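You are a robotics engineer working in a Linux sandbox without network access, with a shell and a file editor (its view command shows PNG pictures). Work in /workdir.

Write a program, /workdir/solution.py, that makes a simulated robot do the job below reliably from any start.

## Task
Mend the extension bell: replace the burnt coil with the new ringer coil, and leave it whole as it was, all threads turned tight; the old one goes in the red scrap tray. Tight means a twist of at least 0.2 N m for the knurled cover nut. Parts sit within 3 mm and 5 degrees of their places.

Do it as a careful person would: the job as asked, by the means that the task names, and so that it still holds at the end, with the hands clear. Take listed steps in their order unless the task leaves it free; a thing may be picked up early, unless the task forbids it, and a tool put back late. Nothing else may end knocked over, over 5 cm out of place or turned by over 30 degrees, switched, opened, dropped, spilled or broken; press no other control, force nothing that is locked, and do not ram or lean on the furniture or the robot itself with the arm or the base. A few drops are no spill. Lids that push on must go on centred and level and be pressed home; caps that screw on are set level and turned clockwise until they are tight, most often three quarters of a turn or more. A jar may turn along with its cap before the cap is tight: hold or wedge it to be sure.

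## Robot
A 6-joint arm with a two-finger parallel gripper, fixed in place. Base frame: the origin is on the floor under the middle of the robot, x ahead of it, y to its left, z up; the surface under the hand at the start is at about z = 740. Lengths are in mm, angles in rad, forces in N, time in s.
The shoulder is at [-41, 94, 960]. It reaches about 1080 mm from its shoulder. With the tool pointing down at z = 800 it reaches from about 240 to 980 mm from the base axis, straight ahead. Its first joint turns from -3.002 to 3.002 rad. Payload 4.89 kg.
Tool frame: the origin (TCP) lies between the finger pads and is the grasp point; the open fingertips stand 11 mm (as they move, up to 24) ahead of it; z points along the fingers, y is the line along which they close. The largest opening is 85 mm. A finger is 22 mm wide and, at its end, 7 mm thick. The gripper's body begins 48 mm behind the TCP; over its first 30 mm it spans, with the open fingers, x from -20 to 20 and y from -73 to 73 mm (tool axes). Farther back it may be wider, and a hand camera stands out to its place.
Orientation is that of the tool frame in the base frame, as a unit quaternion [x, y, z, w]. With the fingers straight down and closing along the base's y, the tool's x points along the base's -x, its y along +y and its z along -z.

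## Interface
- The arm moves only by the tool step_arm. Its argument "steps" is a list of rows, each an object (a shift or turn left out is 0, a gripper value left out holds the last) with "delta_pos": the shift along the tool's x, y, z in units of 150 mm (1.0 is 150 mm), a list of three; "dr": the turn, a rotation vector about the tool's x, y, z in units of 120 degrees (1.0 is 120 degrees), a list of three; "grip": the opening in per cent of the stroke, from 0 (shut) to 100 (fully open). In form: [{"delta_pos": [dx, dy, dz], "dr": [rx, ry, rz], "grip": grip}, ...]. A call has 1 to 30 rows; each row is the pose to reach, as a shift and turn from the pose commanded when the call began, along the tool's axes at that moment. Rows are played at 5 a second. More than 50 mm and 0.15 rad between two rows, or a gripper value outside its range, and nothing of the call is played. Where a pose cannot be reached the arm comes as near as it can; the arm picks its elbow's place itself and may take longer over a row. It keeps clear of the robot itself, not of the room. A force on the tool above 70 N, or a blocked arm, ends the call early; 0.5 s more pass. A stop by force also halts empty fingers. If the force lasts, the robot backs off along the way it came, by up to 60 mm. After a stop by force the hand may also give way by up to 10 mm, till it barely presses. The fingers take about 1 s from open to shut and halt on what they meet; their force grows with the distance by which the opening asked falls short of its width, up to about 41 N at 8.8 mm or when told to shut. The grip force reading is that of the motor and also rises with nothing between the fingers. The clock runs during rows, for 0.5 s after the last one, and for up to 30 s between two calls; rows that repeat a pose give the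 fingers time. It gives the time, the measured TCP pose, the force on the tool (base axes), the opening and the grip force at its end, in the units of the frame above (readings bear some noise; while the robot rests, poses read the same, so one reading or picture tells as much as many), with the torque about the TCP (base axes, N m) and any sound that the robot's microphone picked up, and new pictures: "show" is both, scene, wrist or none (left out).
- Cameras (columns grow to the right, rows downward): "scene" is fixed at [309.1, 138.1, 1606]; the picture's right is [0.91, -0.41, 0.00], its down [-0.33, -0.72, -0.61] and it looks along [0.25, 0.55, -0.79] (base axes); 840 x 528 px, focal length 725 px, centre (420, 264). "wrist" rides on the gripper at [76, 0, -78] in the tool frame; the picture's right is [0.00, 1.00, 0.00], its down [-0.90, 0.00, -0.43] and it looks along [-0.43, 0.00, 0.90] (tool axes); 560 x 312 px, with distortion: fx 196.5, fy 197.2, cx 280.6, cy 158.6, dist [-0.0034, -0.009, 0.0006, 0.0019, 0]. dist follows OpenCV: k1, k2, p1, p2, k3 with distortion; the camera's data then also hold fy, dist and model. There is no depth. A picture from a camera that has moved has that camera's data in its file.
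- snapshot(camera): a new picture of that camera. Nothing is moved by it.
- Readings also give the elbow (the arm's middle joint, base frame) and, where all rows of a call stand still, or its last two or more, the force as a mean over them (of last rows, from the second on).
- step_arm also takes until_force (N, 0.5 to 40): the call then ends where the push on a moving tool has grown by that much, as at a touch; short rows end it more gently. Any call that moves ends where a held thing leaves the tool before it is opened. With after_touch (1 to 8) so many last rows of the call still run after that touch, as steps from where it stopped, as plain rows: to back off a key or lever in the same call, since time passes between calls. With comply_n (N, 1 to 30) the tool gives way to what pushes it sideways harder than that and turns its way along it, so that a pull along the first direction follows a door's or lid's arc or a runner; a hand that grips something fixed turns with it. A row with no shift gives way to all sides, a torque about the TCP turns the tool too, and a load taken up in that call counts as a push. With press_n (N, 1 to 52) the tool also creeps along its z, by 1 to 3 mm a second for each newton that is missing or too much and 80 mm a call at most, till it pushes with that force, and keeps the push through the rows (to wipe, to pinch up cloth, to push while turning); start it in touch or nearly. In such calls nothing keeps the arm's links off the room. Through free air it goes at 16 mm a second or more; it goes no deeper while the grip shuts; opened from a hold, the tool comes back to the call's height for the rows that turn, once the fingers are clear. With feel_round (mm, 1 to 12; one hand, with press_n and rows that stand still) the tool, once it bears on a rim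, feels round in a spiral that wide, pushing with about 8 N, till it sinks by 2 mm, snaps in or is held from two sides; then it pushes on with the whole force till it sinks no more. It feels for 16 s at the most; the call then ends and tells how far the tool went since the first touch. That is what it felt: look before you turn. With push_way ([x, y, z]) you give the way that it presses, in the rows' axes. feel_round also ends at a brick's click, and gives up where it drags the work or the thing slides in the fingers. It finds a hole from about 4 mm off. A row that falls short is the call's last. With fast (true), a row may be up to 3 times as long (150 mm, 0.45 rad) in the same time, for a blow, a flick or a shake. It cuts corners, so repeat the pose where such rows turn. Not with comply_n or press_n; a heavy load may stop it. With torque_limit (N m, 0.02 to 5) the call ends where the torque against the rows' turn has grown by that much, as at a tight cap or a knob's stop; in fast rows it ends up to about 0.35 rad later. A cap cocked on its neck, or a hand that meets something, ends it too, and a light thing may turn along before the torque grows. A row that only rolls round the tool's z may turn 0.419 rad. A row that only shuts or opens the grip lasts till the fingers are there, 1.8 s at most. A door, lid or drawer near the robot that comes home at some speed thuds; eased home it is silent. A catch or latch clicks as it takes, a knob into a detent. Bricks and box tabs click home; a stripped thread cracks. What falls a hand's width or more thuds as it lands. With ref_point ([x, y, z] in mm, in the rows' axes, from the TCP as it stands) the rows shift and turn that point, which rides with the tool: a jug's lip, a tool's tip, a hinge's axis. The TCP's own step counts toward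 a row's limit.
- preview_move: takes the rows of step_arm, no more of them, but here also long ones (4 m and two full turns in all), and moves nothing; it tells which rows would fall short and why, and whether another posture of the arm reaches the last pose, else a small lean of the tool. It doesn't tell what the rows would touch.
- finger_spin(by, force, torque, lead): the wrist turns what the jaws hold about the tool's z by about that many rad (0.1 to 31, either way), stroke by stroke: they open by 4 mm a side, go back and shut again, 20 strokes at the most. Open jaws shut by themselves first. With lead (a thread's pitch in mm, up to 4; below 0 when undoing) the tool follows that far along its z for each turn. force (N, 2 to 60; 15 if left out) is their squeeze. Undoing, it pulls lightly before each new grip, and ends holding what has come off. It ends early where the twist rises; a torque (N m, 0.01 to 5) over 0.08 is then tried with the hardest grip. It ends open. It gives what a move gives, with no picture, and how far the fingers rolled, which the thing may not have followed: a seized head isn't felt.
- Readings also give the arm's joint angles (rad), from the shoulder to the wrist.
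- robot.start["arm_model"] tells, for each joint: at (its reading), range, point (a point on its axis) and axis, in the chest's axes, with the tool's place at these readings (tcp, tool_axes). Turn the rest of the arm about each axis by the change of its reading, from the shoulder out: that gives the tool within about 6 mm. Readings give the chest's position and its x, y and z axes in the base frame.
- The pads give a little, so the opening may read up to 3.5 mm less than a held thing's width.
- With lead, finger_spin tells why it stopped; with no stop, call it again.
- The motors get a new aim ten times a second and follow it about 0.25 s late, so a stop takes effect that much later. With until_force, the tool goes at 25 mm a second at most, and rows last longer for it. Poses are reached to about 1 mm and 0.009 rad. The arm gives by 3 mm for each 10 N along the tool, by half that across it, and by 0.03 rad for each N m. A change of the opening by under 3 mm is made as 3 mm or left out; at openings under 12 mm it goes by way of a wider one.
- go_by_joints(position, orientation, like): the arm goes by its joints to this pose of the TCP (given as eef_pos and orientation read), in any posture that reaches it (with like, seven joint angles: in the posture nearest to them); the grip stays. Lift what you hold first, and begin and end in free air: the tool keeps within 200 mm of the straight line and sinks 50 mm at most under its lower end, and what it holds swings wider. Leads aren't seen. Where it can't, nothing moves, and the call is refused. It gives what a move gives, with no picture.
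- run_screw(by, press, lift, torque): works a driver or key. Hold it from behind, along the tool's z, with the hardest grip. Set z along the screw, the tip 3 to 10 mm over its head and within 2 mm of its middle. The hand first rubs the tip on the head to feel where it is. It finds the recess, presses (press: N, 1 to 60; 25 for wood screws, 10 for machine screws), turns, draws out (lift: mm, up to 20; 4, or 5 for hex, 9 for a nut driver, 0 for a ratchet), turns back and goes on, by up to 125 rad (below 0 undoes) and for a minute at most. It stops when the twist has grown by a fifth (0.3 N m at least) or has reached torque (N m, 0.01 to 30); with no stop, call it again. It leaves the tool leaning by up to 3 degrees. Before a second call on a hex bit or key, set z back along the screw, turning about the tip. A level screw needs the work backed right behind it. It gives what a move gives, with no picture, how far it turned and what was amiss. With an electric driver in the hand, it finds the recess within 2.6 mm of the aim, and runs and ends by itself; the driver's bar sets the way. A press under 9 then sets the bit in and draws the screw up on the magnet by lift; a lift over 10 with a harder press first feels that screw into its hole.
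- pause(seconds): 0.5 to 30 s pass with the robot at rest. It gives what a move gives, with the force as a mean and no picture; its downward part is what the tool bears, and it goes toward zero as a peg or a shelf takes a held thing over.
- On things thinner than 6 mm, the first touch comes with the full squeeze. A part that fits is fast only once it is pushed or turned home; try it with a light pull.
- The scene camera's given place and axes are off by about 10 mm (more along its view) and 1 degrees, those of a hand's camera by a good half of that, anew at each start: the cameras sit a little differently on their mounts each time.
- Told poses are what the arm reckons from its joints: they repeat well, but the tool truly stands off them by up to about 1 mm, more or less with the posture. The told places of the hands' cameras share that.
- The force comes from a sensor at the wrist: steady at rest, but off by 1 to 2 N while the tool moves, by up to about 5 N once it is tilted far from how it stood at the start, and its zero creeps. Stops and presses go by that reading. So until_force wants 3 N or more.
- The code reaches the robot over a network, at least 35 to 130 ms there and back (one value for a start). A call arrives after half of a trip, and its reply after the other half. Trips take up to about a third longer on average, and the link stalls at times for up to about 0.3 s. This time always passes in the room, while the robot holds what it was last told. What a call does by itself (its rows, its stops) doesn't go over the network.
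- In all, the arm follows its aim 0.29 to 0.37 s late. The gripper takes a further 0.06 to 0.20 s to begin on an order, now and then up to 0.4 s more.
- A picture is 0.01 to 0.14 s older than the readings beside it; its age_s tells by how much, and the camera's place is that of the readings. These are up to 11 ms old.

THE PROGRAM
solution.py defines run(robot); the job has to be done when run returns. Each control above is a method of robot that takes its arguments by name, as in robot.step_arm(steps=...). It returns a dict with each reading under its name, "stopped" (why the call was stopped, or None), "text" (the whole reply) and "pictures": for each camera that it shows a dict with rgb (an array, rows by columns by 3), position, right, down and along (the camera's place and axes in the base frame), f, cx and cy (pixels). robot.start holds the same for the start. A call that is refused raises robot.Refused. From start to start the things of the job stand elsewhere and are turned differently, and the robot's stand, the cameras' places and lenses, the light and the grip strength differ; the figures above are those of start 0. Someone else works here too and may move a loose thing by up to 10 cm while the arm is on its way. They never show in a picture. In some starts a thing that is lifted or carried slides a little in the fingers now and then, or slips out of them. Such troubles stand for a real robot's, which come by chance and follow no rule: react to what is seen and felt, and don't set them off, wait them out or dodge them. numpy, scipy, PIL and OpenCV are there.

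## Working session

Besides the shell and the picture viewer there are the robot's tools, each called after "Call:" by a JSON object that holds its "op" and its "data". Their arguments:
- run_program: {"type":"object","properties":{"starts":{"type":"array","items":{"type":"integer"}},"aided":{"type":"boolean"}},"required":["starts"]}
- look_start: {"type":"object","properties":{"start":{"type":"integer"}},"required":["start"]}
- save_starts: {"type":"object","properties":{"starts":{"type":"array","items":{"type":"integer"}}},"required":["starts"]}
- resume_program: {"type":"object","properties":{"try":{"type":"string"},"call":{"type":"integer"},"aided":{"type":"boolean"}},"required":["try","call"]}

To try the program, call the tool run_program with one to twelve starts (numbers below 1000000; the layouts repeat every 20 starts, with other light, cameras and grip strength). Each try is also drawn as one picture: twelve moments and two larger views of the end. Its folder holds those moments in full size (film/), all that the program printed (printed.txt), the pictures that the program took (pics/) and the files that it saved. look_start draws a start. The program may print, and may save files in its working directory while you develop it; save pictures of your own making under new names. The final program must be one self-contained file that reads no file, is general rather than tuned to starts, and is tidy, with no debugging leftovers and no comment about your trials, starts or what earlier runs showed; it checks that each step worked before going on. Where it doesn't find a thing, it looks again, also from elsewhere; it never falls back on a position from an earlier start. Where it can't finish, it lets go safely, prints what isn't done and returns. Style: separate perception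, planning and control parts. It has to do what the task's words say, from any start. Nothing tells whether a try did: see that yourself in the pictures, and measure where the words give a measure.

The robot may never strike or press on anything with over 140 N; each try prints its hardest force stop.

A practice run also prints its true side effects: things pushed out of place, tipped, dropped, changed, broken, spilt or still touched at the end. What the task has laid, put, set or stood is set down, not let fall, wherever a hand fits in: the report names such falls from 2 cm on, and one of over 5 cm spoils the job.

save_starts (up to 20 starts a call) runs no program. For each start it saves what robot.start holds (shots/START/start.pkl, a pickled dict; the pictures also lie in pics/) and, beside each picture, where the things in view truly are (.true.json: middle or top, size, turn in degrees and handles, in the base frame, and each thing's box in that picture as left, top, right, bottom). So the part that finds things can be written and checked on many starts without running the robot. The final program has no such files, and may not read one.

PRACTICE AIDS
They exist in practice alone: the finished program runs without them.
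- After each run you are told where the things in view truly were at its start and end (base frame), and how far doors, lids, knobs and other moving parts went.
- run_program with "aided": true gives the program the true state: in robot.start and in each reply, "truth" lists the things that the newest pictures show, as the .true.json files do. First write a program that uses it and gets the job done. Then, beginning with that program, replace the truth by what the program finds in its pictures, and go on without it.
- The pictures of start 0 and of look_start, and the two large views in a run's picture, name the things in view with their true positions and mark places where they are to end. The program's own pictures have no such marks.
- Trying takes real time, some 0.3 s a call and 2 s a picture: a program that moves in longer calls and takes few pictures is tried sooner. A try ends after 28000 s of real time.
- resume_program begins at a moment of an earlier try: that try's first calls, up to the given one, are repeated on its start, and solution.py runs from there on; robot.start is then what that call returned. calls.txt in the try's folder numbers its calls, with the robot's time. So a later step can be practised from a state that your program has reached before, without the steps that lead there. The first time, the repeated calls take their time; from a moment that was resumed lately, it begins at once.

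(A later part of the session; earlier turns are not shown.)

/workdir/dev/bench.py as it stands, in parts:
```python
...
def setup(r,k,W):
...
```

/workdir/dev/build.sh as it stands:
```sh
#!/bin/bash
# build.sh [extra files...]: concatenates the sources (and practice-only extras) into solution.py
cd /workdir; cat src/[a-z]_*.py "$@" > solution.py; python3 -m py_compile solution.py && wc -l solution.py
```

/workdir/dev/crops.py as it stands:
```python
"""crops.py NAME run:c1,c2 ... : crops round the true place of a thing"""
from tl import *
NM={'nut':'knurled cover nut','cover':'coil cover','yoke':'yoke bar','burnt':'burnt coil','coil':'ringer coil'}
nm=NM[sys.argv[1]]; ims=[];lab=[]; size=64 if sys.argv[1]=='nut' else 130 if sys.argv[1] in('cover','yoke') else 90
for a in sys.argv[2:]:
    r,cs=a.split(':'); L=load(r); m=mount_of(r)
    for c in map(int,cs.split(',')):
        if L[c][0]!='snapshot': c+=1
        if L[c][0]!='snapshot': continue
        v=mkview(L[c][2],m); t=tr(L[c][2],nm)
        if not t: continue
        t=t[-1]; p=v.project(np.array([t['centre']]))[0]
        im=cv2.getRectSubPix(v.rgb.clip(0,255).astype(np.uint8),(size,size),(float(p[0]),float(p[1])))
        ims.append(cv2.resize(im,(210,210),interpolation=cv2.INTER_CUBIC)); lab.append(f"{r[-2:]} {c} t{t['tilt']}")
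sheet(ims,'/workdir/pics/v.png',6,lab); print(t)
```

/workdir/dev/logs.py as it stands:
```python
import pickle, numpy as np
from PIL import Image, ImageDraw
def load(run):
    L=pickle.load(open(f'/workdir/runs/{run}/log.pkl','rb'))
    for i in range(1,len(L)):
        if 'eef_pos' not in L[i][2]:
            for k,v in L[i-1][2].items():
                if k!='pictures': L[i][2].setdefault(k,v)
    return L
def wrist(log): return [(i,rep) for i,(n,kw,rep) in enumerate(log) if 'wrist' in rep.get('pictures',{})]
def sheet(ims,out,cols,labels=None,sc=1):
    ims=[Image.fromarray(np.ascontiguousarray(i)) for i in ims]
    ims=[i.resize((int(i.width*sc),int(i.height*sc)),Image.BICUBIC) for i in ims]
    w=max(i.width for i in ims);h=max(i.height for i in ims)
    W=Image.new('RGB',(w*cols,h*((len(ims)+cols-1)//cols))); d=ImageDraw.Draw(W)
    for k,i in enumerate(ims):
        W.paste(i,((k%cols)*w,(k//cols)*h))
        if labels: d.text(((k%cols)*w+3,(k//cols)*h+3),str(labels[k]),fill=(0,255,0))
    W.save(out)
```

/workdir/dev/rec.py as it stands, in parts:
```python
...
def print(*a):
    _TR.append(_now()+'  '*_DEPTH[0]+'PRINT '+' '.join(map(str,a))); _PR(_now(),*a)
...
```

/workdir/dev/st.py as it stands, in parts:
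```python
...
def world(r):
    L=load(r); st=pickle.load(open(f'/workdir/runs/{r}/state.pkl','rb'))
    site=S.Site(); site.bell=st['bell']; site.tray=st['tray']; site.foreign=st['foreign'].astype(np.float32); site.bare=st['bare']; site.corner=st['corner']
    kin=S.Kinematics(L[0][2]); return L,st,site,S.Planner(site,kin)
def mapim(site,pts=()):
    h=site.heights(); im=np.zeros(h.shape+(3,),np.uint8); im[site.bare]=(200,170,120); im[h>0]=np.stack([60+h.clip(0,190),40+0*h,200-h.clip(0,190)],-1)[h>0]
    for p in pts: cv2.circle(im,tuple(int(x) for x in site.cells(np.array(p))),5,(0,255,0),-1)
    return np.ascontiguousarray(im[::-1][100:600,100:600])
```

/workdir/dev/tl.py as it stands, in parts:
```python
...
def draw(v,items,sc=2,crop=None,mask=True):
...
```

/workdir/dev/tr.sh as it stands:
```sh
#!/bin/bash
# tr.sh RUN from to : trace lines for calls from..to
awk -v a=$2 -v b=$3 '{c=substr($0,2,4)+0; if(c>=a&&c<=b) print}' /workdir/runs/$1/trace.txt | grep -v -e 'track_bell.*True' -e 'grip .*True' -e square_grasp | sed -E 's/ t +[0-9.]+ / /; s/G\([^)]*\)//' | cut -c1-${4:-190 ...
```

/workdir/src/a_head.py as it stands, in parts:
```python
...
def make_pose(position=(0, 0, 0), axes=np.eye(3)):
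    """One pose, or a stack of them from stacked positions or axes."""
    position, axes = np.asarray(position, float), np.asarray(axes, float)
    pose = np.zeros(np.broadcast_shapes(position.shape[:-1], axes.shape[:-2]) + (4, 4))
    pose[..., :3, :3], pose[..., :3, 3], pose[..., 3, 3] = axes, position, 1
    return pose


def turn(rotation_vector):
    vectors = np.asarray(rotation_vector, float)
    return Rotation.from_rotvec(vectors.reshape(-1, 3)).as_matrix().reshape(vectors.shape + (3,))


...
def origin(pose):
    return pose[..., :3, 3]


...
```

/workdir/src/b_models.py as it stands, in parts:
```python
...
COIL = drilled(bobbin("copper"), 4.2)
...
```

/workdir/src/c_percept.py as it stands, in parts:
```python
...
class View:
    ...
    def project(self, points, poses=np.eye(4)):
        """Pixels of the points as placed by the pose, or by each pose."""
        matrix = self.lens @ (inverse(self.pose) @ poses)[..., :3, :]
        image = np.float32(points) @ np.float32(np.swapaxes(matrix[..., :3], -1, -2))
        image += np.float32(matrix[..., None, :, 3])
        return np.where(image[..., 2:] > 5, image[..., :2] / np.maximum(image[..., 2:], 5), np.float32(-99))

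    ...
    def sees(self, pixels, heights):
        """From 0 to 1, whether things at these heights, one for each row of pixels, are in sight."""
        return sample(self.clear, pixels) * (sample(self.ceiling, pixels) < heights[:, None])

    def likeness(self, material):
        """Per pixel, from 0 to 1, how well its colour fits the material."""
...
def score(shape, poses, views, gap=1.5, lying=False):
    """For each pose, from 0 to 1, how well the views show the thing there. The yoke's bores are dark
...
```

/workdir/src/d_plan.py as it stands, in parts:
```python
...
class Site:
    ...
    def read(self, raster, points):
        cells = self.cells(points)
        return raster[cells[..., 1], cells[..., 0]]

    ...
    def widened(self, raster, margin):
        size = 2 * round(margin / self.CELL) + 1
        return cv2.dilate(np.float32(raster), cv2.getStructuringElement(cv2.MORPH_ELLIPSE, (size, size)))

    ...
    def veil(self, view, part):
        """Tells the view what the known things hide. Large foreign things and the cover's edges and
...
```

```bash
cd /workdir && rm -rf dev/src_e13 && cp -r src dev/src_e13 && dev/build.sh dev/rec.py dev/meddle.py && cat dev/story.py && cat dev/rec.py
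```

```text
2116 solution.py
"""story.py RUN [from [to]]: drops, searches and troubles with the truth"""
from tl import *
import re
NM={'cover nut':'knurled cover nut','coil cover':'coil cover','yoke bar':'yoke bar','burnt coil':'burnt coil','new coil':'ringer coil'}
def truth(L,c,name,bell=None):
    for k in range(c,min(c+12,len(L))):
        if L[k][0]!='snapshot': continue
        t=[x for x in L[k][2].get('truth',[]) if x['name']==NM[name]]
        if t: return ' | '.join(f"t{x['tilt']}"+(f" b{S.place(S.inverse(bell),[x['centre']])[0].round().astype(int).tolist()}" if bell is not None else '') for x in t)
    return '?'
if __name__=='__main__':
  for r in runs(sys.argv[1]):
    L=load(r); st=pickle.load(open(f'/workdir/runs/{r}/state.pkl','rb')); a=int(sys.argv[2]) if len(sys.argv)>2 else 0; b=int(sys.argv[3]) if len(sys.argv)>3 else 9999
    ev=[(c,0,f'DROP {n} -> '+truth(L,c,n,st['bell'])) for n,c in st['drops']]
    for i,l in enumerate(open(f'/workdir/runs/{r}/trace.txt')):
        m=re.match(r'c *(\d+) t *[\d.]+ +(.*)',l)
        if not m: continue
        c,s=int(m[1]),m[2]
        if s.startswith('_look_closely'):
            n=[k for k in NM if k in s][0]
            if '->' not in s: continue
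            p=np.array(list(map(float,re.search(r'-> \(<(\S+) (\S+) (\S+)',s).groups()))); ts=[x for k in range(c,min(c+8,len(L))) for x in L[k][2].get('truth',[]) if x['name']==NM[n] and L[k][0]=='snapshot']
            t=min(ts,key=lambda x:np.linalg.norm(p-x['centre'])) if ts else None
            ev.append((c,i,'  seen '+re.search(r' (t[\d.]+>,[\d.]+)\)',s)[1]+(f" e{np.linalg.norm(p-t['centre']):.0f} t{t['tilt']} b{S.place(S.inverse(st['bell']),[t['centre']])[0].round().astype(int).tolist()}" if t else ' ?')))
        elif s.startswith('PRINT') and 'slipped' not in s: ev.append((c,i,'  '+s[6:90]))
        elif s.startswith('_drag'): ev.append((c,i,'  drag'))
        elif s.startswith('regrasp') and '->' in s: ev.append((c,i,'  regrasp '+re.sub(r'<[^<]*? (t[\d]+)\.\d>|up\[.*?\]|\[.*',r'\1',s.split('->')[1])))
    print('==',r); last=None
    for c,_,s in sorted(ev):
        if a<=c<=b and s!=last: print(('\n' if s[0]=='D' else '')+f'{c} '+s.strip().replace('Trouble: ','!').replace('the ','').replace(', ',','),end='; ')
        last=s


# ---- practice-only recorder and tracer ----
import pickle as _pk, time as _tm, traceback as _tb
_LOG=[]; _TR=[]; _DEPTH=[0]; _PR=print; _OBJ={}
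def _now():
    return f"c{len(_LOG)-1:4d} t{next((l[2]['t'] for l in _LOG[::-1] if 't' in l[2]),0):6.1f} "
def print(*a):
    _TR.append(_now()+'  '*_DEPTH[0]+'PRINT '+' '.join(map(str,a))); _PR(_now(),*a)
def _fmt(x):
    if isinstance(x,np.ndarray) and x.shape==(4,4):
        return f"<{x[0,3]:.1f} {x[1,3]:.1f} {x[2,3]:.1f} h{math.degrees(heading_of(x)):.1f} t{math.degrees(math.acos(np.clip(x[2,2],-1,1))):.1f}>"
    if isinstance(x,np.ndarray): return str(np.round(x,2)) if x.size<8 else f'[{x.shape}]'
    if isinstance(x,Part): return x.name
    if isinstance(x,Shape): return x.material+str(int(x.size[0]))
    if isinstance(x,Grasp): return f'G(w{x.width:.0f} o{x.opening:.0f} c{x.cost:.2f} {_fmt(x.in_hand)} up{_fmt(x.up)})'
    if isinstance(x,View): return f'v{getattr(x,"_n","")}'
    if isinstance(x,dict): return 'bell' if x is BELL_PATTERN else 'tray' if x is TRAY_PATTERN else '{}'
    if isinstance(x,(tuple,list)): return '('+','.join(map(_fmt,x))+')' if len(x)<10 else f'({len(x)})'
    if isinstance(x,(float,np.floating)): return f'{x:.2f}'
    if isinstance(x,(int,bool,str,np.bool_,np.integer)) or x is None: return str(x)
    return ''
def _trace(owner,name,leaf=False,nargs=9):
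    f=owner[name] if isinstance(owner,dict) else getattr(owner,name)
    def g(*a,**k):
        head=_now()+'  '*_DEPTH[0]+name+' '+' '.join(map(_fmt,a[:nargs])); i=len(_TR); _TR.append(head); _DEPTH[0]+=1; t0=_tm.process_time()
        try: r=f(*a,**k)
        except Exception as e:
            _TR[i]+=f' !! {type(e).__name__} {e}'; raise
        finally: _DEPTH[0]-=1
        dt=_tm.process_time()-t0
        if name in('locate','seek'): _OBJ.setdefault('found',[]).append((_fmt(a[0]),r[0],r[1],[v._n for v in a[2 if name=='locate' else 1]]))
        _TR[i]+=(' -> '+_fmt(r) if r is not None else '')+(f' [{dt:.1f}s]' if dt>1.5 and leaf else ''); return r
    if isinstance(owner,dict): owner[name]=g
    else: setattr(owner,name,g)
for _n in('locate',): _trace(globals(),_n,True,3)
for _n in('seek',): _trace(globals(),_n,True,2)
for _n in('seek_pattern','seek_standing','calibrate','right_way_up','settled'): _trace(globals(),_n,True)
for _n in('square_grasp','regrasp','fitting_turn','dragging'): _trace(Planner,_n,True)
for _n in('_look_closely','survey','track_bell','find_bell_again','find_tray','tell_coils_apart','hunt','confirm','check_load'): _trace(Scout,_n)
for _n in [n for n in vars(Fitter) if callable(getattr(Fitter,n)) and n not in('__init__','_easy_heading','in_tray','_set_down_on')]: _trace(Fitter,_n)
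for _n in('feel','feel_for_hole','grip'): _trace(Arm,_n)
_vi=View.__init__
def _vinit(s,*a):
    _vi(s,*a); s._n=len(_LOG)-1
View.__init__=_vinit
_ss=Scout._seek
def _sseek(s,part,views,centre,reach,ro=()):
    import copy
    _OBJ.setdefault('seeks',[]).append(dict(name=part.name,views=[v._n for v in views],centre=centre,reach=reach,bell=s.site.bell,tray=s.site.tray,parts=[(p.name,p.seat,p.pose,p.lost,p.doubted) for p in s.site.parts]))
    return _ss(s,part,views,centre,reach,ro)
Scout._seek=_sseek
_si=Scout.__init__
def _sinit(s,*a):
    _si(s,*a); _OBJ['scout']=s
Scout.__init__=_sinit
class _Rec:
    def __init__(s,robot):
        s._r=robot; s.start=robot.start; s.Refused=robot.Refused; _LOG.append(('start',{},robot.start))
    def __getattr__(s,name):
        f=getattr(s._r,name)
        def g(**kw):
            if '_meddle' in globals(): return _meddle(s._r,name,kw)
            rep=f(**kw); _LOG.append((name,kw,rep)); return rep
        return g
_run=run
def run(robot):
    try: _run(_Rec(robot))
    except Exception:
        _TR.append(_tb.format_exc()); _PR(_tb.format_exc()[-900:])
    finally:
        open('log.pkl','wb').write(_pk.dumps(_LOG)); open('trace.txt','w').write('\n'.join(_TR)+'\n')
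        sc=_OBJ['scout']; open('state.pkl','wb').write(_pk.dumps(dict(seeks=_OBJ.get('seeks',[]),drops=_OBJ.get('drops',[]),found=_OBJ.get('found',[]),mount=sc.mount.error,bell=sc.site.bell,tray=sc.site.tray,foreign=sc.site.foreign.astype(np.uint16),bare=sc.site.bare,corner=sc.site.corner)))
```

Call:
{"op": "run_program", "data": {"starts": [2,3,5,7,9,10], "aided": true}}

```text
start 2: the program ran to its end; ended at 743 s after 392 calls; force stops 0; side effects: none; picture: runs/017_start2/film.png
truly, at the start (base frame, mm): bell base middle [488.0, 512.0, 777.0], turned -89.0 degrees; ringer coil middle [504.0, 668.0, 756.0], turned 22.0 degrees; coil cover middle [447.0, 512.0, 777.0], turned -89.0 degrees; knurled cover nut middle [447.0, 512.0, 810.0], turned -89.0 degrees; red scrap tray top [635.0, 335.0, 744.0], turned -93.0 degrees; scrap tray middle [635.0, 335.0, 752.0], turned -93.0 degrees
truly, at the end (base frame, mm): bell base middle [488.0, 512.0, 777.0], turned -89.0 degrees; coil cover middle [447.0, 511.0, 777.0], turned -89.0 degrees; knurled cover nut middle [447.0, 512.0, 810.0], turned 112.0 degrees; burnt coil middle [614.0, 369.0, 760.0], turned -93.0 degrees; red scrap tray top [635.0, 335.0, 744.0], turned -93.0 degrees; scrap tray middle [635.0, 335.0, 752.0], turned -93.0 degrees; bell leaflet middle [830.0, 669.0, 873.0], turned -75.0 degrees
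c 391 t 737.9  The bell is mended.

start 3: the program ran to its end; ended at 784 s after 403 calls; force stops 0; side effects: none; picture: runs/017_start3/film.png
truly, at the start (base frame, mm): bell base middle [730.0, 572.0, 777.0], turned -78.0 degrees; ringer coil middle [673.0, 712.0, 756.0], turned 126.0 degrees; coil cover middle [690.0, 564.0, 777.0], turned -78.0 degrees; knurled cover nut middle [690.0, 564.0, 810.0], turned -78.0 degrees; red scrap tray top [735.0, 285.0, 744.0], turned -93.0 degrees; case cover middle [685.0, 20.0, 778.0], turned -88.0 degrees; scrap tray middle [735.0, 285.0, 752.0], turned -93.0 degrees
truly, at the end (base frame, mm): bell base middle [730.0, 572.0, 777.0], turned -78.0 degrees; coil cover middle [690.0, 564.0, 777.0], turned -78.0 degrees; knurled cover nut middle [690.0, 564.0, 810.0], turned -96.0 degrees; burnt coil middle [735.0, 284.0, 760.0], turned -78.0 degrees; red scrap tray top [735.0, 285.0, 744.0], turned -93.0 degrees; bell leaflet middle [965.0, 572.0, 873.0], turned -95.0 degrees; scrap tray middle [735.0, 285.0, 752.0], turned -93.0 degrees
c 402 t 779.0  The bell is mended.

start 5: the program ran to its end; ended at 4048 s after 1962 calls; force stops 0; side effects: none; picture: runs/017_start5/film.png
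truly, at the start (base frame, mm): bell base middle [657.0, 481.0, 777.0], turned -122.0 degrees; ringer coil middle [656.0, 662.0, 756.0], turned 29.0 degrees; coil cover middle [623.0, 503.0, 777.0], turned -122.0 degrees; knurled cover nut middle [623.0, 503.0, 810.0], turned -122.0 degrees; red scrap tray top [685.0, 235.0, 744.0], turned -93.0 degrees
truly, at the end (base frame, mm): bell base middle [657.0, 481.0, 777.0], turned -122.0 degrees; ringer coil middle [637.0, 526.0, 772.0], turned -122.0 degrees; ringer coil middle [510.0, 507.0, 754.0], turned 147.0 degrees; yoke bar middle [512.0, 376.0, 744.0], turned -177.0 degrees; coil cover middle [449.0, 553.0, 764.0], turned -125.0 degrees; knurled cover nut middle [523.0, 636.0, 748.0], turned 52.0 degrees; burnt coil middle [683.0, 234.0, 760.0], turned -128.0 degrees; red scrap tray top [685.0, 235.0, 744.0], turned -93.0 degrees; bell leaflet middle [905.0, 507.0, 873.0], turned -88.0 degrees; scrap tray middle [685.0, 235.0, 752.0], turned -93.0 degrees
c1961 t4042.8  Stopped: a step failed time after time. Not done: fit the new coil, fit the yoke, fit the cover, screw the nut tight.

start 7: the program ran to its end; ended at 804 s after 424 calls; force stops 0; side effects: none; picture: runs/017_start7/film.png
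truly, at the start (base frame, mm): bell base middle [456.0, 727.0, 777.0], turned -86.0 degrees; ringer coil middle [575.0, 641.0, 756.0], turned -93.0 degrees; coil cover middle [415.0, 724.0, 777.0], turned -86.0 degrees; knurled cover nut middle [415.0, 724.0, 810.0], turned -86.0 degrees; red scrap tray top [635.0, 435.0, 744.0], turned -93.0 degrees; scrap tray middle [635.0, 435.0, 752.0], turned -93.0 degrees; case cover middle [585.0, 170.0, 778.0], turned -88.0 degrees
truly, at the end (base frame, mm): bell base middle [456.0, 727.0, 777.0], turned -86.0 degrees; coil cover middle [415.0, 725.0, 777.0], turned -86.0 degrees; knurled cover nut middle [415.0, 724.0, 810.0], turned -96.0 degrees; burnt coil middle [634.0, 433.0, 760.0], turned -86.0 degrees; red scrap tray top [635.0, 435.0, 744.0], turned -93.0 degrees; bell leaflet middle [767.0, 745.0, 873.0], turned -80.0 degrees; scrap tray middle [635.0, 435.0, 752.0], turned -93.0 degrees
c 423 t 799.6  The bell is mended.

start 9: the program ran to its end; ended at 4842 s after 1958 calls; force stops 0; side effects: bell nut on the floor; picture: runs/017_start9/film.png
truly, at the start (base frame, mm): bell base middle [586.0, 609.0, 777.0], turned -113.0 degrees; ringer coil middle [572.0, 460.0, 756.0], turned -11.0 degrees; coil cover middle [548.0, 625.0, 777.0], turned -113.0 degrees; knurled cover nut middle [548.0, 625.0, 810.0], turned -113.0 degrees; red scrap tray top [635.0, 335.0, 744.0], turned -93.0 degrees; scrap tray middle [635.0, 335.0, 752.0], turned -93.0 degrees; case cover middle [585.0, 70.0, 778.0], turned -88.0 degrees
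truly, at the end (base frame, mm): bell base middle [586.0, 609.0, 777.0], turned -113.0 degrees; ringer coil middle [572.0, 460.0, 756.0], turned -11.0 degrees; coil cover middle [548.0, 626.0, 777.0], turned -113.0 degrees; red scrap tray top [635.0, 335.0, 744.0], turned -93.0 degrees; bell leaflet middle [865.0, 545.0, 873.0], turned -96.0 degrees; scrap tray middle [635.0, 335.0, 752.0], turned -93.0 degrees
c1957 t4838.5  Stopped: a step failed time after time. Not done: take off the nut, take off the cover, take off the yoke, scrap the burnt coil, fit the new coil, fit the yoke, fit the cover, screw the nut tight.

start 10: the program ran to its end; ended at 2741 s after 877 calls; force stops 0; side effects: none; picture: runs/017_start10/film.png
truly, at the start (base frame, mm): bell base middle [670.0, 525.0, 777.0], turned -106.0 degrees; ringer coil middle [705.0, 704.0, 756.0], turned -13.0 degrees; coil cover middle [630.0, 536.0, 777.0], turned -106.0 degrees; knurled cover nut middle [630.0, 536.0, 810.0], turned -106.0 degrees; red scrap tray top [735.0, 285.0, 744.0], turned -93.0 degrees
truly, at the end (base frame, mm): bell base middle [670.0, 525.0, 777.0], turned -106.0 degrees; ringer coil middle [638.0, 562.0, 772.0], turned -106.0 degrees; ringer coil middle [622.0, 511.0, 772.0], turned -130.0 degrees; yoke bar middle [630.0, 536.0, 792.0], turned -106.0 degrees; coil cover middle [485.0, 468.0, 765.0], turned -106.0 degrees; knurled cover nut middle [543.0, 551.0, 748.0], turned 179.0 degrees; burnt coil middle [733.0, 285.0, 760.0], turned -97.0 degrees; red scrap tray top [735.0, 285.0, 744.0], turned -93.0 degrees; scrap tray middle [735.0, 285.0, 752.0], turned -93.0 degrees
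c 872 t2731.0  Stopped: a step failed time after time. Not done: fit the cover, screw the nut tight.
```

```bash
cd /workdir/dev && export OMP_NUM_THREADS=1 OPENBLAS_NUM_THREADS=1 && python3 story.py '017_start[237]' ; echo; python3 story.py '017_start5' 0 700 | cut -c1-3500; echo; python3 story.py '017_start9' 0 400 | cut -c1-2500; echo;  python3 story.py '017_start10' | cut -c1-3500
```

```text
== 017_start2

97 DROP cover nut -> t0 b[-15,-154,8]; 103 seen t0.0>,0.84 e0 t0 b[-15,-154,8]; 
160 DROP burnt coil -> t0 b[145,123,20]; 166 seen t0.0>,0.82 e1 t0 b[145,123,20]; 
181 DROP new coil -> t0 b[-28,-41,32] | t169 b[29,-16,31]; 187 seen t11.1>,0.85 e1 t169 b[29,-16,31]; 208 seen t10.4>,0.84 e1 t169 b[29,-16,31]; 
239 DROP yoke bar -> t0 b[-88,-136,4]; 245 seen t0.0>,0.91 e1 t0 b[-88,-136,4]; 
290 DROP cover nut -> t0 b[-16,-147,8]; 297 seen t0.0>,0.84 e1 t0 b[-16,-147,8]; 391 The nut is tight at 0.41 N m.; 391 The bell is mended.; == 017_start3

97 DROP cover nut -> t0 b[-7,-97,8]; 103 seen t0.0>,0.87 e1 t0 b[-7,-97,8]; 
132 DROP coil cover -> t9 b[56,-118,32]; 138 seen t8.9>,0.82 e1 t9 b[56,-118,32]; 187 regrasp  (G(w28 o44 c0.04 t168 ),t168,; 229 !coil cover is not where it was.; 235 seen t0.0>,0.71 e1 t0 b[20,-219,24]; 
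267 DROP cover nut -> t180 b[-4,-108,8]; 274 seen t180.0>,0.82 e1 t180 b[-4,-108,8]; 280 regrasp  (G(w26 o42 c0.62 t35 ),t125,; 298 seen t90.0>,0.69 e0 t90 b[-16,-195,13]; 304 regrasp  (G(w26 o42 c0.92 t145 ),t145,; 402 The nut is tight at 0.40 N m.; 402 The bell is mended.; == 017_start7

97 DROP cover nut -> t0 b[13,-116,8]; 103 seen t0.0>,0.83 e1 t0 b[13,-116,8]; 
130 DROP coil cover -> t11 b[61,-107,33]; 136 seen t10.7>,0.72 e1 t11 b[61,-107,33]; 
198 DROP new coil -> t0 b[-27,-42,32] | t0 b[89,101,16]; 204 seen t0.0>,0.85 e1 t0 b[89,101,16]; 
220 DROP new coil -> t0 b[-27,-42,32] | t90 b[58,-8,27]; 226 seen t90.0>,0.80 e0 t90 b[58,-8,27]; 232 regrasp  (G(w28 o44 c0.93 t66 ),t114,; 
268 DROP yoke bar -> t4 b[85,-57,18]; 274 seen t0.0>,0.89 e1 t4 b[85,-57,18]; 
305 DROP coil cover -> t0 b[81,-143,24]; 311 seen t0.0>,0.70 e1 t0 b[81,-143,24]; 423 The nut is tight at 0.38 N m.; 423 The bell is mended.; 
== 017_start5

96 DROP cover nut -> t180 b[7,-159,8]; 102 seen t20.9>,0.47 e132 t180 b[7,-159,8]; 108 seen t6.7>,0.39 e157 t180 b[-78,-165,8]; 114 seen t14.3>,0.44 e156 t180 b[-78,-165,8]; 126 seen t180.0>,0.79 e1 t180 b[-78,-165,8]; 132 regrasp  (G(w26 o42 c0.37 t35 ),t125,; 149 seen t90.0>,0.70 e1 t90 b[-61,-197,13]; 155 regrasp  (G(w26 o42 c1.87 t135 ),t135,; 
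201 DROP yoke bar -> t17 b[103,-51,13]; 207 seen t17.2>,0.91 e2 t17 b[103,-51,13]; 
239 DROP burnt coil -> t0 b[187,151,20]; 246 seen t0.0>,0.74 e1 t0 b[187,151,20]; 
275 DROP new coil -> t0 b[-27,-42,32] | t90 b[56,-139,14]; 281 seen t87.2>,0.38 e10 t90 b[56,-139,14]; 287 seen t88.6>,0.43 e8 t90 b[56,-139,14]; 293 seen t44.1>,0.40 e14 t0 b[-27,-42,32]; 305 seen t85.0>,0.43 e20 t0 b[-27,-42,32]; 311 seen t78.4>,0.44 e21 t0 b[-27,-42,32]; 317 seen t89.5>,0.43 e18 t0 b[-27,-42,32]; 329 seen t40.2>,0.48 e13 t0 b[-27,-42,32]; 335 seen t41.6>,0.46 e13 t0 b[-27,-42,32]; 341 seen t88.6>,0.48 e13 t0 b[-27,-42,32]; 353 seen t42.8>,0.40 e13 t0 b[-27,-42,32]; 359 seen t44.6>,0.44 e13 t0 b[-27,-42,32]; 365 seen t66.5>,0.47 e13 t0 b[-27,-42,32]; 377 seen t42.6>,0.43 e14 t0 b[-27,-42,32]; 383 seen t88.3>,0.43 e10 t90 b[56,-139,14]; 389 seen t44.9>,0.41 e13 t0 b[-27,-42,32]; 401 seen t85.4>,0.42 e20 t0 b[-27,-42,32]; 407 seen t79.3>,0.43 e18 t0 b[-27,-42,32]; 413 seen t13.8>,0.45 e17 t0 b[-27,-42,32]; 425 seen t82.7>,0.42 e19 t0 b[-27,-42,32]; 431 seen t89.1>,0.45 e18 t0 b[-27,-42,32]; 437 seen t85.5>,0.45 e20 t0 b[-27,-42,32]; 443 regrasp  (G(w28 o44 c3.79 t180 ),t180,; 445 !new coil is not where it was.; 451 seen t85.9>,0.44 e10 t90 b[56,-139,14]; 457 seen t82.0>,0.44 e10 t90 b[56,-139,14]; 463 seen t88.8>,0.42 e20 t0 b[-27,-42,32]; 475 seen t89.1>,0.42 e19 t0 b[-27,-42,32]; 481 seen t80.7>,0.45 e21 t0 b[-27,-42,32]; 487 seen t81.6>,0.44 e21 t0 b[-27,-42,32]; 499 seen t70.1>,0.43 e18 t0 b[-27,-42,32]; 505 seen t41.5>,0.48 e13 t0 b[-27,-42,32]; 511 seen t70.7>,0.41 e18 t0 b[-27,-42,32]; 523 seen t38.3>,0.46 e13 t0 b[-27,-42,32]; 529 seen t43.0>,0.44 e14 t0 b[-27,-42,32]; 535 seen t44.4>,0.46 e13 t0 b[-27,-42,32]; 547 seen t77.3>,0.45 e22 t0 b[-27,-42,32]; 553 seen t72.1>,0.43 e13 t0 b[-27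,-42,32]; 559 seen t87.4>,0.41 e10 t90 b[56,-139,14]; 571 drag; 571 !there is no way to take new coil where it lies.; 577 seen t51.9>,0.54 e13 t0 b[-27,-42,32]; 583 seen t47.6>,0.56 e13 t0 b[-27,-42,32]; 589 seen t87.1>,0.41 e22 t0 b[-27,-42,32]; 601 seen t80.0>,0.45 e22 t0 b[-27,-42,32]; 607 seen t74.2>,0.42 e19 t0 b[-27,-42,32]; 613 seen t88.5>,0.44 e18 t0 b[-27,-42,32]; 619 drag; 619 !there is no way to take new coil where it lies.; 625 seen t52.1>,0.53 e13 t0 b[-27,-42,32]; 631 seen t45.7>,0.50 e13 t0 b[-27,-42,32]; 637 seen t66.4>,0.42 e18 t0 b[-27,-42,32]; 649 seen t76.6>,0.45 e22 t0 b[-27,-42,32]; 655 seen t84.2>,0.43 e21 t0 b[-27,-42,32]; 661 seen t79.0>,0.42 e20 t0 b[-27,-42,32]; 673 seen t76.5>,0.41 e18 t0 b[-27,-42,32]; 679 seen t74.0>,0.43 e22 t0 b[-27,-42,32]; 685 seen t78.4>,0.41 e19 t0 b[-27,-42,32]; 697 seen t85.3>,0.42 e13 t0 b[-27,-42,32]; 

== 017_start9

97 DROP cover nut -> t180 b[151,-534,-732]; 103 seen t124.5>,0.29 e982 t180 b[151,-534,-732]; 109 seen t51.2>,0.40 e968 t180 b[151,-534,-732]; 115 seen t79.8>,0.39 e887 t180 b[151,-534,-732]; 127 seen t48.0>,0.39 e975 t180 b[151,-534,-732]; 133 seen t133.5>,0.41 e971 t180 b[151,-534,-732]; 139 seen t122.5>,0.41 e966 t180 b[151,-534,-732]; 151 seen t87.1>,0.39 e897 t180 b[151,-534,-732]; 157 seen t118.6>,0.29 e986 t180 b[151,-534,-732]; 163 seen t90.9>,0.43 e897 t180 b[151,-534,-732]; 176 seen t90.1>,0.43 e898 t180 b[151,-534,-732]; 182 seen t84.2>,0.44 e892 t180 b[151,-534,-732]; 188 seen t100.5>,0.34 e891 t180 b[151,-534,-732]; 200 seen t83.7>,0.39 e903 t180 b[151,-534,-732]; 206 seen t85.3>,0.39 e893 t180 b[151,-534,-732]; 212 seen t178.9>,0.41 e950 t180 b[151,-534,-732]; 224 seen t131.7>,0.41 e972 t180 b[151,-534,-732]; 230 seen t120.3>,0.42 e965 t180 b[151,-534,-732]; 236 seen t88.9>,0.42 e897 t180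 b[151,-534,-732]; 248 seen t51.2>,0.42 e971 t180 b[151,-534,-732]; 254 seen t168.0>,0.40 e952 t180 b[151,-534,-732]; 260 seen t130.2>,0.40 e974 t180 b[151,-534,-732]; 273 seen t120.9>,0.55 e1170 t180 b[151,-534,-732]; 273 seen t112.9>,0.63 e1108 t180 b[151,-534,-732]; 275 seen t114.6>,0.52 e1163 t180 b[151,-534,-732]; 275 drag; 275 !there is no way to take cover nut where it lies.; 281 seen t121.4>,0.47 e1166 t180 b[151,-534,-732]; 281 seen t47.8>,0.48 e1103 t180 b[151,-534,-732]; 287 seen t109.3>,0.63 e1109 t180 b[151,-534,-732]; 289 drag; 289 !there is no way to take cover nut where it lies.; 295 seen t150.8>,0.49 e962 t180 b[151,-534,-732]; 297 seen t115.1>,0.44 e1162 t180 b[151,-534,-732]; 297 seen t91.2>,0.44 e1099 t180 b[151,-534,-732]; 311 seen t53.4>,0.43 e967 t180 b[151,-534,-732]; 317 seen t48.1>,0.40 e973 t180 b[151,-534,-732]; 323 seen t57.0>,0.42 e968 t180 b[151,-534,-732]; 329 regrasp  (G(w26 o42 c2.34 t45 ),t135,; 337 !fingers missed cover nut.; 343 seen t136.0>,0.41 e963 t180 b[151,-534,-732]; 349 seen t53.7>,0.43 e967 t180 b[151,-534,-732]; 361 seen t137.5>,0.40 e972 t180 b[151,-534,-732]; 367 seen t55.9>,0.42 e968 t180 b[151,-534,-732]; 373 seen t96.4>,0.49 e941 t180 b[151,-534,-732]; 385 seen t89.9>,0.39 e989 t180 b[151,-534,-732]; 391 seen t127.1>,0.40 e974 t180 b[151,-534,-732]; 397 seen t86.7>,0.28 e987 t180 b[151,-534,-732]; 

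== 017_start10

110 DROP coil cover -> t90 b[-73,-173,25]; 116 seen t90.0>,0.76 e2 t90 b[-73,-173,25]; 122 regrasp  (G(w49 o65 c0.62 t90 ),t135,; 
132 DROP coil cover -> t90 b[-83,-227,51]; 138 seen t90.0>,0.52 e2 t90 b[-83,-227,51]; 144 seen t90.0>,0.53 e2 t90 b[-83,-227,51]; 150 seen t90.0>,0.55 e2 t90 b[-83,-227,51]; 162 seen t0.0>,0.40 e354 t90 b[-83,-227,51]; 168 seen t0.0>,0.43 e345 t90 b[-83,-227,51]; 174 seen t8.5>,0.41 e336 t90 b[-83,-227,51]; 186 seen t90.0>,0.52 e2 t90 b[-83,-227,51]; 192 regrasp  (G(w50 o66 c0.00 t90 ),t180,; 209 seen t90.0>,0.56 e1 t90 b[-84,-228,51]; 215 seen t90.0>,0.57 e1 t90 b[-84,-228,51]; 233 seen t10.0>,0.40 e331 t90 b[-84,-228,51]; 239 seen t90.0>,0.56 e1 t90 b[-84,-228,51]; 245 seen t11.7>,0.42 e334 t90 b[-84,-228,51]; 251 regrasp  (G(w50 o66 c0.62 t135 ),t135,; 
284 DROP yoke bar -> t180 b[36,-109,4]; 290 seen t0.0>,0.93 e1 t180 b[36,-109,4]; 296 regrasp  (G(w18 o34 c1.25 t180 ),t180,; 
305 DROP yoke bar -> t180 b[109,-181,4]; 311 seen t0.0>,0.93 e1 t180 b[109,-181,4]; 
343 DROP burnt coil -> t0 b[203,123,20]; 349 seen t0.0>,0.77 e1 t0 b[203,123,20]; 369 regrasp  (G(w28 o44 c0.04 t168 ),t168,; 
378 DROP new coil -> t0 b[-27,-40,32] | t0 b[145,-40,16]; 384 seen t0.0>,0.86 e1 t0 b[145,-40,16]; 452 !coil cover does not go on.; 872 Stopped: a step failed time after time. Not done: fit cover,screw nut tight; 
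```

```bash
cd /workdir/dev && export OMP_NUM_THREADS=1 OPENBLAS_NUM_THREADS=1 && ./tr.sh 017_start5 275 288 170; python3 crops.py coil 017_start5:277,279,281,283,285,287; ./tr.sh 017_start10 420 475 170
```

```text
c 275 PRINT Trouble: it slipped out of the fingers.
c 275 recover 
c 275 fit  new coil !! Trouble the new coil is not where it was
c 275   hunt  new coil
c 281     seek copper28 (v277,v279,v281) -> (<513.9 504.0 750.8 h147.4 t87.0>,0.55)
c 281     _look_closely  new coil <513.9 504.0 750.8 h147.4 t87.0> (v277,v279,v281) -> (<518.7 501.8 753.3 h147.4 t87.2>,0.38)
c 287       seek copper28 (v283,v285,v287) -> (<518.7 501.8 753.3 h147.4 t92.8>,0.38)
c 287       settled copper28 <518.7 501.8 753.3 h147.4 t92.8> (v283,v285,v287) 740.00 -> <518.7 501.8 753.3 h147.4 t92.8>
c 287         locate copper28 <518.7 501.8 754.2 h147.7 t90.0> (v283,v285,v287) -> (<510.9 506.6 754.2 h146.8 t90.0>,0.19)
c 287       right_way_up copper28 <518.7 501.8 753.3 h147.4 t92.8> (v283,v285,v287,v277,v279,v281) -> <518.7 501.8 753.3 h147.4 t87.2>
c 287     seek copper28 (v277,v279,v281) -> (<517.8 504.5 759.6 h-50.1 t123.7>,0.51)
c 287     _look_closely  new coil <517.8 504.5 759.6 h-50.1 t123.7> (v277,v279,v281) -> (<516.8 505.8 750.4 h-50.1 t88.6>,0.43)
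{'name': 'ringer coil', 'centre': [510.0, 507.0, 754.0], 'size': [28.0, 28.0, 32.0], 'yaw': 147.0, 'tilt': 90, 'foot_top_z': [735.0, 773.0]}
c 420           locate beige102 <473.5 669.9 764.5 h153.2 t0.0> (v420) -> (<473.3 669.4 764.5 h153.3 t0.0>,0.72)
c 420           locate beige102 <473.5 669.9 764.5 h153.2 t0.0> (v420) -> (<473.3 669.5 764.5 h153.3 t0.0>,0.72)
c 421         feel  <473.3 669.4 788.8 h153.3 t180.0> 5 -> False
c 423         locate beige102 <473.3 669.4 764.5 h153.3 t0.0> (v423) -> (<473.3 669.2 764.5 h153.4 t0.0>,0.69)
c 424       _lift 
c 424         feel  <473.5 669.7 796.9 h153.3 t180.0> 12 -> False
c 425   _insert  coil cover !! Trouble the coil cover does not go on
c 425     fitting_turn  coil cover <-0.0 0.0 24.4 h0.0 t180.0> -> 0.00
c 426     check_load  -> v427
c 427       locate beige102 <628.4 535.2 845.9 h-106.6 t0.2> (v427) -> (<628.4 535.7 845.9 h-106.6 t0.2>,0.63)
c 427       locate beige102 <628.4 535.2 845.9 h-106.6 t0.2> (v427) -> (<628.7 536.0 847.2 h-106.6 t0.2>,0.66)
c 427     _lower_onto_pins  <629.4 536.0 801.9 h-106.5 t180.0> 0.00 -> False
c 428       feel  <629.4 536.0 796.9 h-106.5 t180.0> -> True
c 429       feel_for_hole 
c 430       feel  <629.7 533.4 796.9 h-107.0 t179.5> -> True
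c 431       feel_for_hole 
c 432 t1014.7       feel  <629.6 529.9 796.9 h-106.7 t179.3> -> True
c 433 t1016.1     _lift 
c 433 t1016.1       feel  <629.6 529.9 871.0 h-106.7 t179.3> 12 -> False
c 435 t1018.7     check_load  -> v436
c 436 t1018.7       locate beige102 <628.6 535.6 845.7 h-106.7 t0.7> (v436) -> (<628.3 535.9 845.7 h-106.7 t0.7>,0.63)
c 436 t1018.7       locate beige102 <628.6 535.6 845.7 h-106.7 t0.7> (v436) -> (<628.4 536.2 846.8 h-106.7 t0.6>,0.66)
c 436 t1018.7     _lower_onto_pins  <629.3 536.3 801.9 h-106.6 t180.0> 0.00 -> False
c 437 t1020.3       feel  <629.3 536.3 796.9 h-106.6 t180.0> -> True
c 438 t1021.7       feel_for_hole 
c 439 t1039.2       feel  <629.4 532.2 796.9 h-107.2 t179.8> -> True
c 440 t1040.3       feel_for_hole 
c 441 t1057.7       feel  <628.9 529.1 796.9 h-106.7 t179.5> -> True
c 442 t1058.9     _lift 
c 442 t1058.9       feel  <628.9 529.1 870.9 h-106.7 t179.5> 12 -> False
c 444 t1061.6     check_load  -> v445
c 445 t1061.6       locate beige102 <628.4 535.6 846.4 h-106.3 t0.5> (v445) -> (<628.4 535.5 846.4 h-106.3 t0.5>,0.64)
c 445 t1061.6       locate beige102 <628.4 535.6 846.4 h-106.3 t0.5> (v445) -> (<628.6 535.9 847.7 h-106.3 t0.5>,0.64)
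c 445 t1061.6     _lower_onto_pins  <629.3 536.2 801.9 h-106.5 t180.0> 0.00 -> False
c 446 t1063.2       feel  <629.3 536.2 796.9 h-106.5 t180.0> -> True
c 447 t1064.7       feel_for_hole 
c 448 t1082.1       feel  <631.7 535.8 796.9 h-106.8 t179.8> -> True
c 449 t1083.3       feel_for_hole 
c 450 t1100.6       feel  <634.0 535.7 796.9 h-106.6 t179.6> -> True
c 451 t1101.8     _lift 
c 451 t1101.8       feel  <634.0 535.7 870.9 h-106.6 t179.6> 12 -> False
c 452 t1103.2 PRINT Trouble: the coil cover does not go on.
c 452 t1103.2 recover 
c 452 t1103.2   park 
c 452 t1103.2     _set_down  <483.7 469.6 788.9 h-106.5 t180.0> 0.00
c 453 t1106.1       feel  <483.7 469.6 780.9 h-106.5 t180.0> -> True
c 454 t1108.2       _release  -> coil cover
c 456 t1111.0 fit  coil cover !! Trouble the coil cover does not go on
c 456 t1111.0   take  coil cover
c 456 t1111.0     _take_or_improve  coil cover True -> True
c 456 t1111.0       _grasp  coil cover 
c 457 t1112.3         confirm  coil cover -> <484.6 468.1 764.5 h-106.5 t0.0>
c 458 t1112.3           locate beige102 <484.1 467.6 764.5 h-106.4 t0.0> (v458) -> (<484.6 468.1 764.5 h-106.5 t0.0>,0.76)
c 458 t1112.3           locate beige102 <484.1 467.6 764.5 h-106.4 t0.0> (v458) -> (<484.6 468.2 764.5 h-106.5 t0.0>,0.76)
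c 459 t1113.8         feel  <484.6 468.1 788.8 h-106.5 t180.0> 5 -> False
c 461 t1117.0         locate beige102 <484.6 468.1 764.5 h-106.5 t0.0> (v461) -> (<484.6 468.2 764.5 h-106.7 t0.0>,0.70)
c 462 t1119.6       _lift 
c 462 t1119.6         feel  <484.5 467.8 797.1 h-106.5 t179.9> 12 -> False
c 463 t1121.0   _insert  coil cover !! Trouble the coil cover does not go on
c 463 t1121.0     fitting_turn  coil cover <-0.9 0.0 24.5 h0.1 t179.8> -> 0.00
c 464 t1123.9     check_load  -> v465
c 465 t1123.9       locate beige102 <629.6 536.2 846.9 h-106.5 t0.5> (v465) -> (<629.8 536.2 846.9 h-106.5 t0.5>,0.63)
c 465 t1123.9       locate beige102 <629.6 536.2 846.9 h-106.5 t0.5> (v465) -> (<629.8 536.2 847.9 h-106.5 t0.6>,0.65)
c 465 t1123.9     _lower_onto_pins  <628.8 535.5 802.0 h-106.5 t179.8> 0.00 -> False
c 466 t1125.5       feel  <628.8 535.5 797.0 h-106.5 t179.8> -> True
c 467 t1127.0       feel_for_hole 
c 468 t1144.4       feel  <629.5 532.4 797.0 h-106.8 t179.7> -> True
c 469 t1145.5       feel_for_hole 
c 470 t1162.9       feel  <631.4 532.4 797.0 h-107.2 t179.5> -> True
c 471 t1164.1     _lift 
c 471 t1164.1       feel  <631.4 532.4 871.1 h-107.2 t179.5> 12 -> False
c 473 t1166.7     check_load  -> v474
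c 474 t1166.7       locate beige102 <629.5 536.1 846.3 h-106.0 t0.2> (v474) -> (<629.5 536.4 846.3 h-106.0 t0.2>,0.64)
c 474 t1166.7       locate beige102 <629.5 536.1 846.3 h-106.0 t0.2> (v474) -> (<629.5 536.4 847.4 h-106.0 t0.0>,0.66)
c 474 t1166.7     _lower_onto_pins  <629.1 535.5 802.0 h-106.5 t179.8> 0.00 -> False
c 475 t1168.5       feel  <629.1 535.5 797.0 h-106.5 t179.8> -> True
```

View /workdir/pics/v.png

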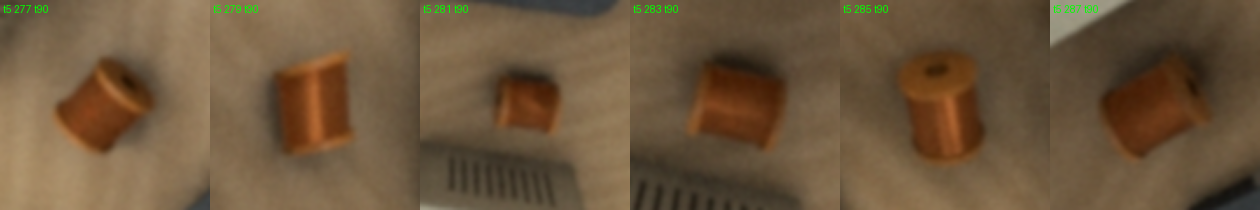

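```bash
cd /workdir/dev && cat tl.py st.py bench.py | head -120
```

```text
"""offline test helpers"""
import sys,glob,os,pickle,math,time,types
import numpy as np, cv2
from logs import *
np.set_printoptions(suppress=True,linewidth=220,precision=2)
S=types.ModuleType('S'); sys.modules['S']=S
exec(compile(''.join(open(f).read() for f in sorted(glob.glob('/workdir/src/[a-z]_*.py'))),'S','exec'),S.__dict__)
from scipy.spatial.transform import Rotation as Rot
def tool(rep): return S.make_pose(rep['eef_pos'],Rot.from_quat(rep['orientation']).as_matrix())
def mkview(rep,mount):
    v=S.View(rep['pictures']['wrist'],mount); v.rep=rep
    for b in S.finger_blocks(rep['gripper_width']): v.hide(S.place(tool(rep),b))
    return v
def tr(rep,name): return [t for t in rep['truth'] if t['name']==name]
def tB(rep):
    t=tr(rep,'bell base')[0]; return S.flat_pose([t['centre'][0],t['centre'][1],740],math.radians(t['yaw']))
def draw(v,items,sc=2,crop=None,mask=True):
    im=cv2.resize(v.rgb,None,fx=sc,fy=sc,interpolation=cv2.INTER_CUBIC).clip(0,255)*1.15
    if mask: im[cv2.resize(v.clear,None,fx=sc,fy=sc)<0.5]+=(0,0,50)
    im=im.clip(0,255).astype(np.uint8); c=None
    for shape,pose,col in items:
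        P,eye=S.facing(shape,pose[None],v); px,n,ok,out=(a[0] for a in S.edge_pixels(shape,P,eye,v))
        for p,nn in zip(px[ok],n[ok]):
            q=(p+0.5)*sc-0.5; t=np.array([nn[1],-nn[0]])*2
            cv2.line(im,tuple(int(x*16) for x in q-t),tuple(int(x*16) for x in q+t),col,1,cv2.LINE_AA,4)
        c=v.project(pose[None,:3,3])[0]*sc
    if crop:
        im=cv2.getRectSubPix(im,(crop,crop),(float(round(c[0])),float(round(c[1]))))
    return im
SHAPES={'ringer coil':S.COIL,'burnt coil':S.BURNT_COIL,'coil cover':S.COVER,'yoke bar':S.YOKE,'knurled cover nut':S.NUT}
def mount_of(r):
    m=S.Mount()
    if os.path.exists(f'/workdir/runs/{r}/state.pkl'): m.error=pickle.load(open(f'/workdir/runs/{r}/state.pkl','rb'))['mount']
    else: m.error=pickle.load(open('/workdir/dev/cache/calib1.pkl','rb'))[r][0]
    return m
def runs(*pats): return sorted(os.path.basename(os.path.dirname(f)) for p in pats for f in glob.glob(f'/workdir/runs/{p}/log.pkl'))
"""rebuilds site/planner of a run"""
from tl import *
def world(r):
    L=load(r); st=pickle.load(open(f'/workdir/runs/{r}/state.pkl','rb'))
    site=S.Site(); site.bell=st['bell']; site.tray=st['tray']; site.foreign=st['foreign'].astype(np.float32); site.bare=st['bare']; site.corner=st['corner']
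    kin=S.Kinematics(L[0][2]); return L,st,site,S.Planner(site,kin)
def mapim(site,pts=()):
    h=site.heights(); im=np.zeros(h.shape+(3,),np.uint8); im[site.bare]=(200,170,120); im[h>0]=np.stack([60+h.clip(0,190),40+0*h,200-h.clip(0,190)],-1)[h>0]
    for p in pts: cv2.circle(im,tuple(int(x) for x in site.cells(np.array(p))),5,(0,255,0),-1)
    return np.ascontiguousarray(im[::-1][100:600,100:600])
"""bench.py NAME 'RUNPATTERN' [-v]: replays stored searches; error, score, and the best score away from the truth"""
from st import *
from story import NM
from multiprocessing import Pool
SH={'new coil':S.COIL,'sound coil':S.COIL,'burnt coil':S.BURNT_COIL}
def setup(r,k,W):
    L,st,site,P=W; s=st['seeks'][k]; site.bell=s['bell']; site.tray=s['tray']; site.parts=[site.nut,site.cover,site.yoke]
    for n,seat,pose,lost,doubted in s['parts']:
        p=next((p for p in site.parts if p.name==n),None)
        if p is None: p=S.Part(n,SH[n],seat,20); site.parts.append(p)
        p.pose,p.lost,p.doubted=pose,lost,()
    part=next(p for p in site.parts if p.name==s['name']); m=mount_of(r)
    vs=[mkview(L[c][2],m) for c in s['views']]
    ts=[t for c in s['views'] for t in tr(L[c][2],NM[s['name']])]
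    if s['name']=='new coil':
        sound=[S.origin(site.seat_of(p)) for p in site.parts if p.name=='sound coil']; ts=[t for t in ts if all(np.linalg.norm(x-t['centre'])>4 for x in sound)]
    return s,site,part,vs,(ts[0] if ts else None)
def one(r):
    W=world(r); out=[]; seen=set()
    for k,s in enumerate(W[1].get('seeks',[])):
        if s['name']!=NAME: continue
        s,site,part,vs,t=setup(r,k,W)
        inside=t is not None and np.abs(np.array(t['centre'])-s['centre'])[:2].max()<s['reach']
        key=(tuple(t['centre']) if inside else tuple(np.round(s['centre'][:2]/40)),s['reach'])
        if key in seen: continue
        seen.add(key); sc=S.Scout(types.SimpleNamespace(arm=None,site=site,planner=W[3])); t0=time.time()
        p,mk=sc._seek(part,vs,s['centre'],s['reach']); dt=time.time()-t0; tilt=math.degrees(math.acos(np.clip(p[2,2],-1,1)))
        if not inside: out.append((r,k,s['reach'],None,None,None,mk,S.place(S.inverse(site.bell),[S.origin(p)])[0],dt)); continue
        e=np.linalg.norm(S.origin(p)-t['centre']); fm,fp=mk,p
        if e<15:
            pl=site.plausibility; site.plausibility=lambda part,ro:(lambda f:lambda P:f(P)*(np.linalg.norm(S.origin(P)-t['centre'],axis=-1)>max(part.shape.size)*0.8))(pl(part,ro))
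            fp,fm=sc._seek(part,vs,s['centre'],s['reach']) if s['reach']>50 else (p,0); del site.plausibility
        out.append((r,k,s['reach'],e,(tilt,t['tilt']),mk,fm,S.place(S.inverse(site.bell),[S.origin(fp)])[0],dt))
    return out
if __name__=='__main__':
    NAME={'nut':'cover nut','cover':'coil cover','yoke':'yoke bar','new':'new coil','burnt':'burnt coil'}[sys.argv[1]]
    cv2.setNumThreads(1)
    with Pool(2) as pool: R=sum(pool.map(one,runs(*sys.argv[2].split()),1),[])
    for r,k,reach,e,tl_,mk,fm,fp,dt in R:
        if e is not None: print(f"{r[1:3]}_{r[9:]} k{k} r{reach} e{e:.1f} t{tl_[0]:.0f}/{tl_[1]} m{mk:.2f}"+(f" false {fm:.2f} {fp.round().astype(int).tolist()}" if fm else ''))
    print('absent:',' '.join(f"{r[9:]}k{k}:{fm:.2f}"+('c' if reach<50 else '')+(str(fp.round().astype(int).tolist()).replace(' ','') if fm>0.45 else '') for r,k,reach,e,tl_,mk,fm,fp,dt in R if e is None))
    print('time',np.round([max(x[-1] for x in R),np.mean([x[-1] for x in R])],1))
```

```bash
cd /workdir/dev && export OMP_NUM_THREADS=1 OPENBLAS_NUM_THREADS=1 && cat > t19.py <<'E'
from bench import *
r='017_start5'; W=world(r)
ks=[k for k,s in enumerate(W[1]['seeks']) if s['name']=='new coil'][:2]
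ims=[]
for k in ks:
    s,site,part,vs,t=setup(r,k,W)
    for v in vs: site.veil(v,part)
    p=S.make_pose(t['centre'],S.turn(math.radians(147.4)*S.Z)@S.turn(math.pi/2*S.X))
    print([S.score(S.COIL,p[None],[v]).round(2) for v in vs], S.score(S.COIL,p[None],vs), [v.sees(v.project(S.COIL.corners,p[None]),p[None,2,3]).mean() for v in vs])
    for v in vs:
        px=v.project(S.origin(p)[None])[0].astype(int); print(v.colour[px[1],px[0]],v.likeness('copper')[px[1],px[0]],v.ceiling[px[1],px[0]],v.clear[px[1],px[0]])
        ims.append(draw(v,[(S.COIL,p,(0,255,0))],3,200))
cv2.imwrite('/workdir/pics/v.png',np.hstack(ims)[...,::-1])
print(site.read(site.foreign,S.origin(p)), site.read(site.widened(site.foreign>90,48),S.origin(p)))
cv2.imwrite('/workdir/pics/w.png',mapim(site,[S.origin(p)])[...,::-1])
E
python3 t19.py
```

```text
[array([0.46]), array([0.35]), array([0.02])] [0.28] [np.float32(0.50439453), np.float32(0.41666666), np.float32(0.33333334)]
[ 0.46 -0.55 -0.65] 1.0 0.0 0.0
[ 0.33 -0.35 -0.05] 1.0 0.0 0.0
[ 0.4  -0.48 -0.53] 1.0 0.0 0.0
[array([0.02]), array([0.49]), array([0.])] [0.17] [np.float32(0.33333334), np.float32(0.5), np.float32(0.0)]
[ 0.44 -0.56 -0.63] 1.0 0.0 0.0
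[ 0.39 -0.49 -0.43] 1.0 0.0 1.0
[ 0.46 -0.64 -0.97] 1.0 783.0 1.0
0.0 0.0
```

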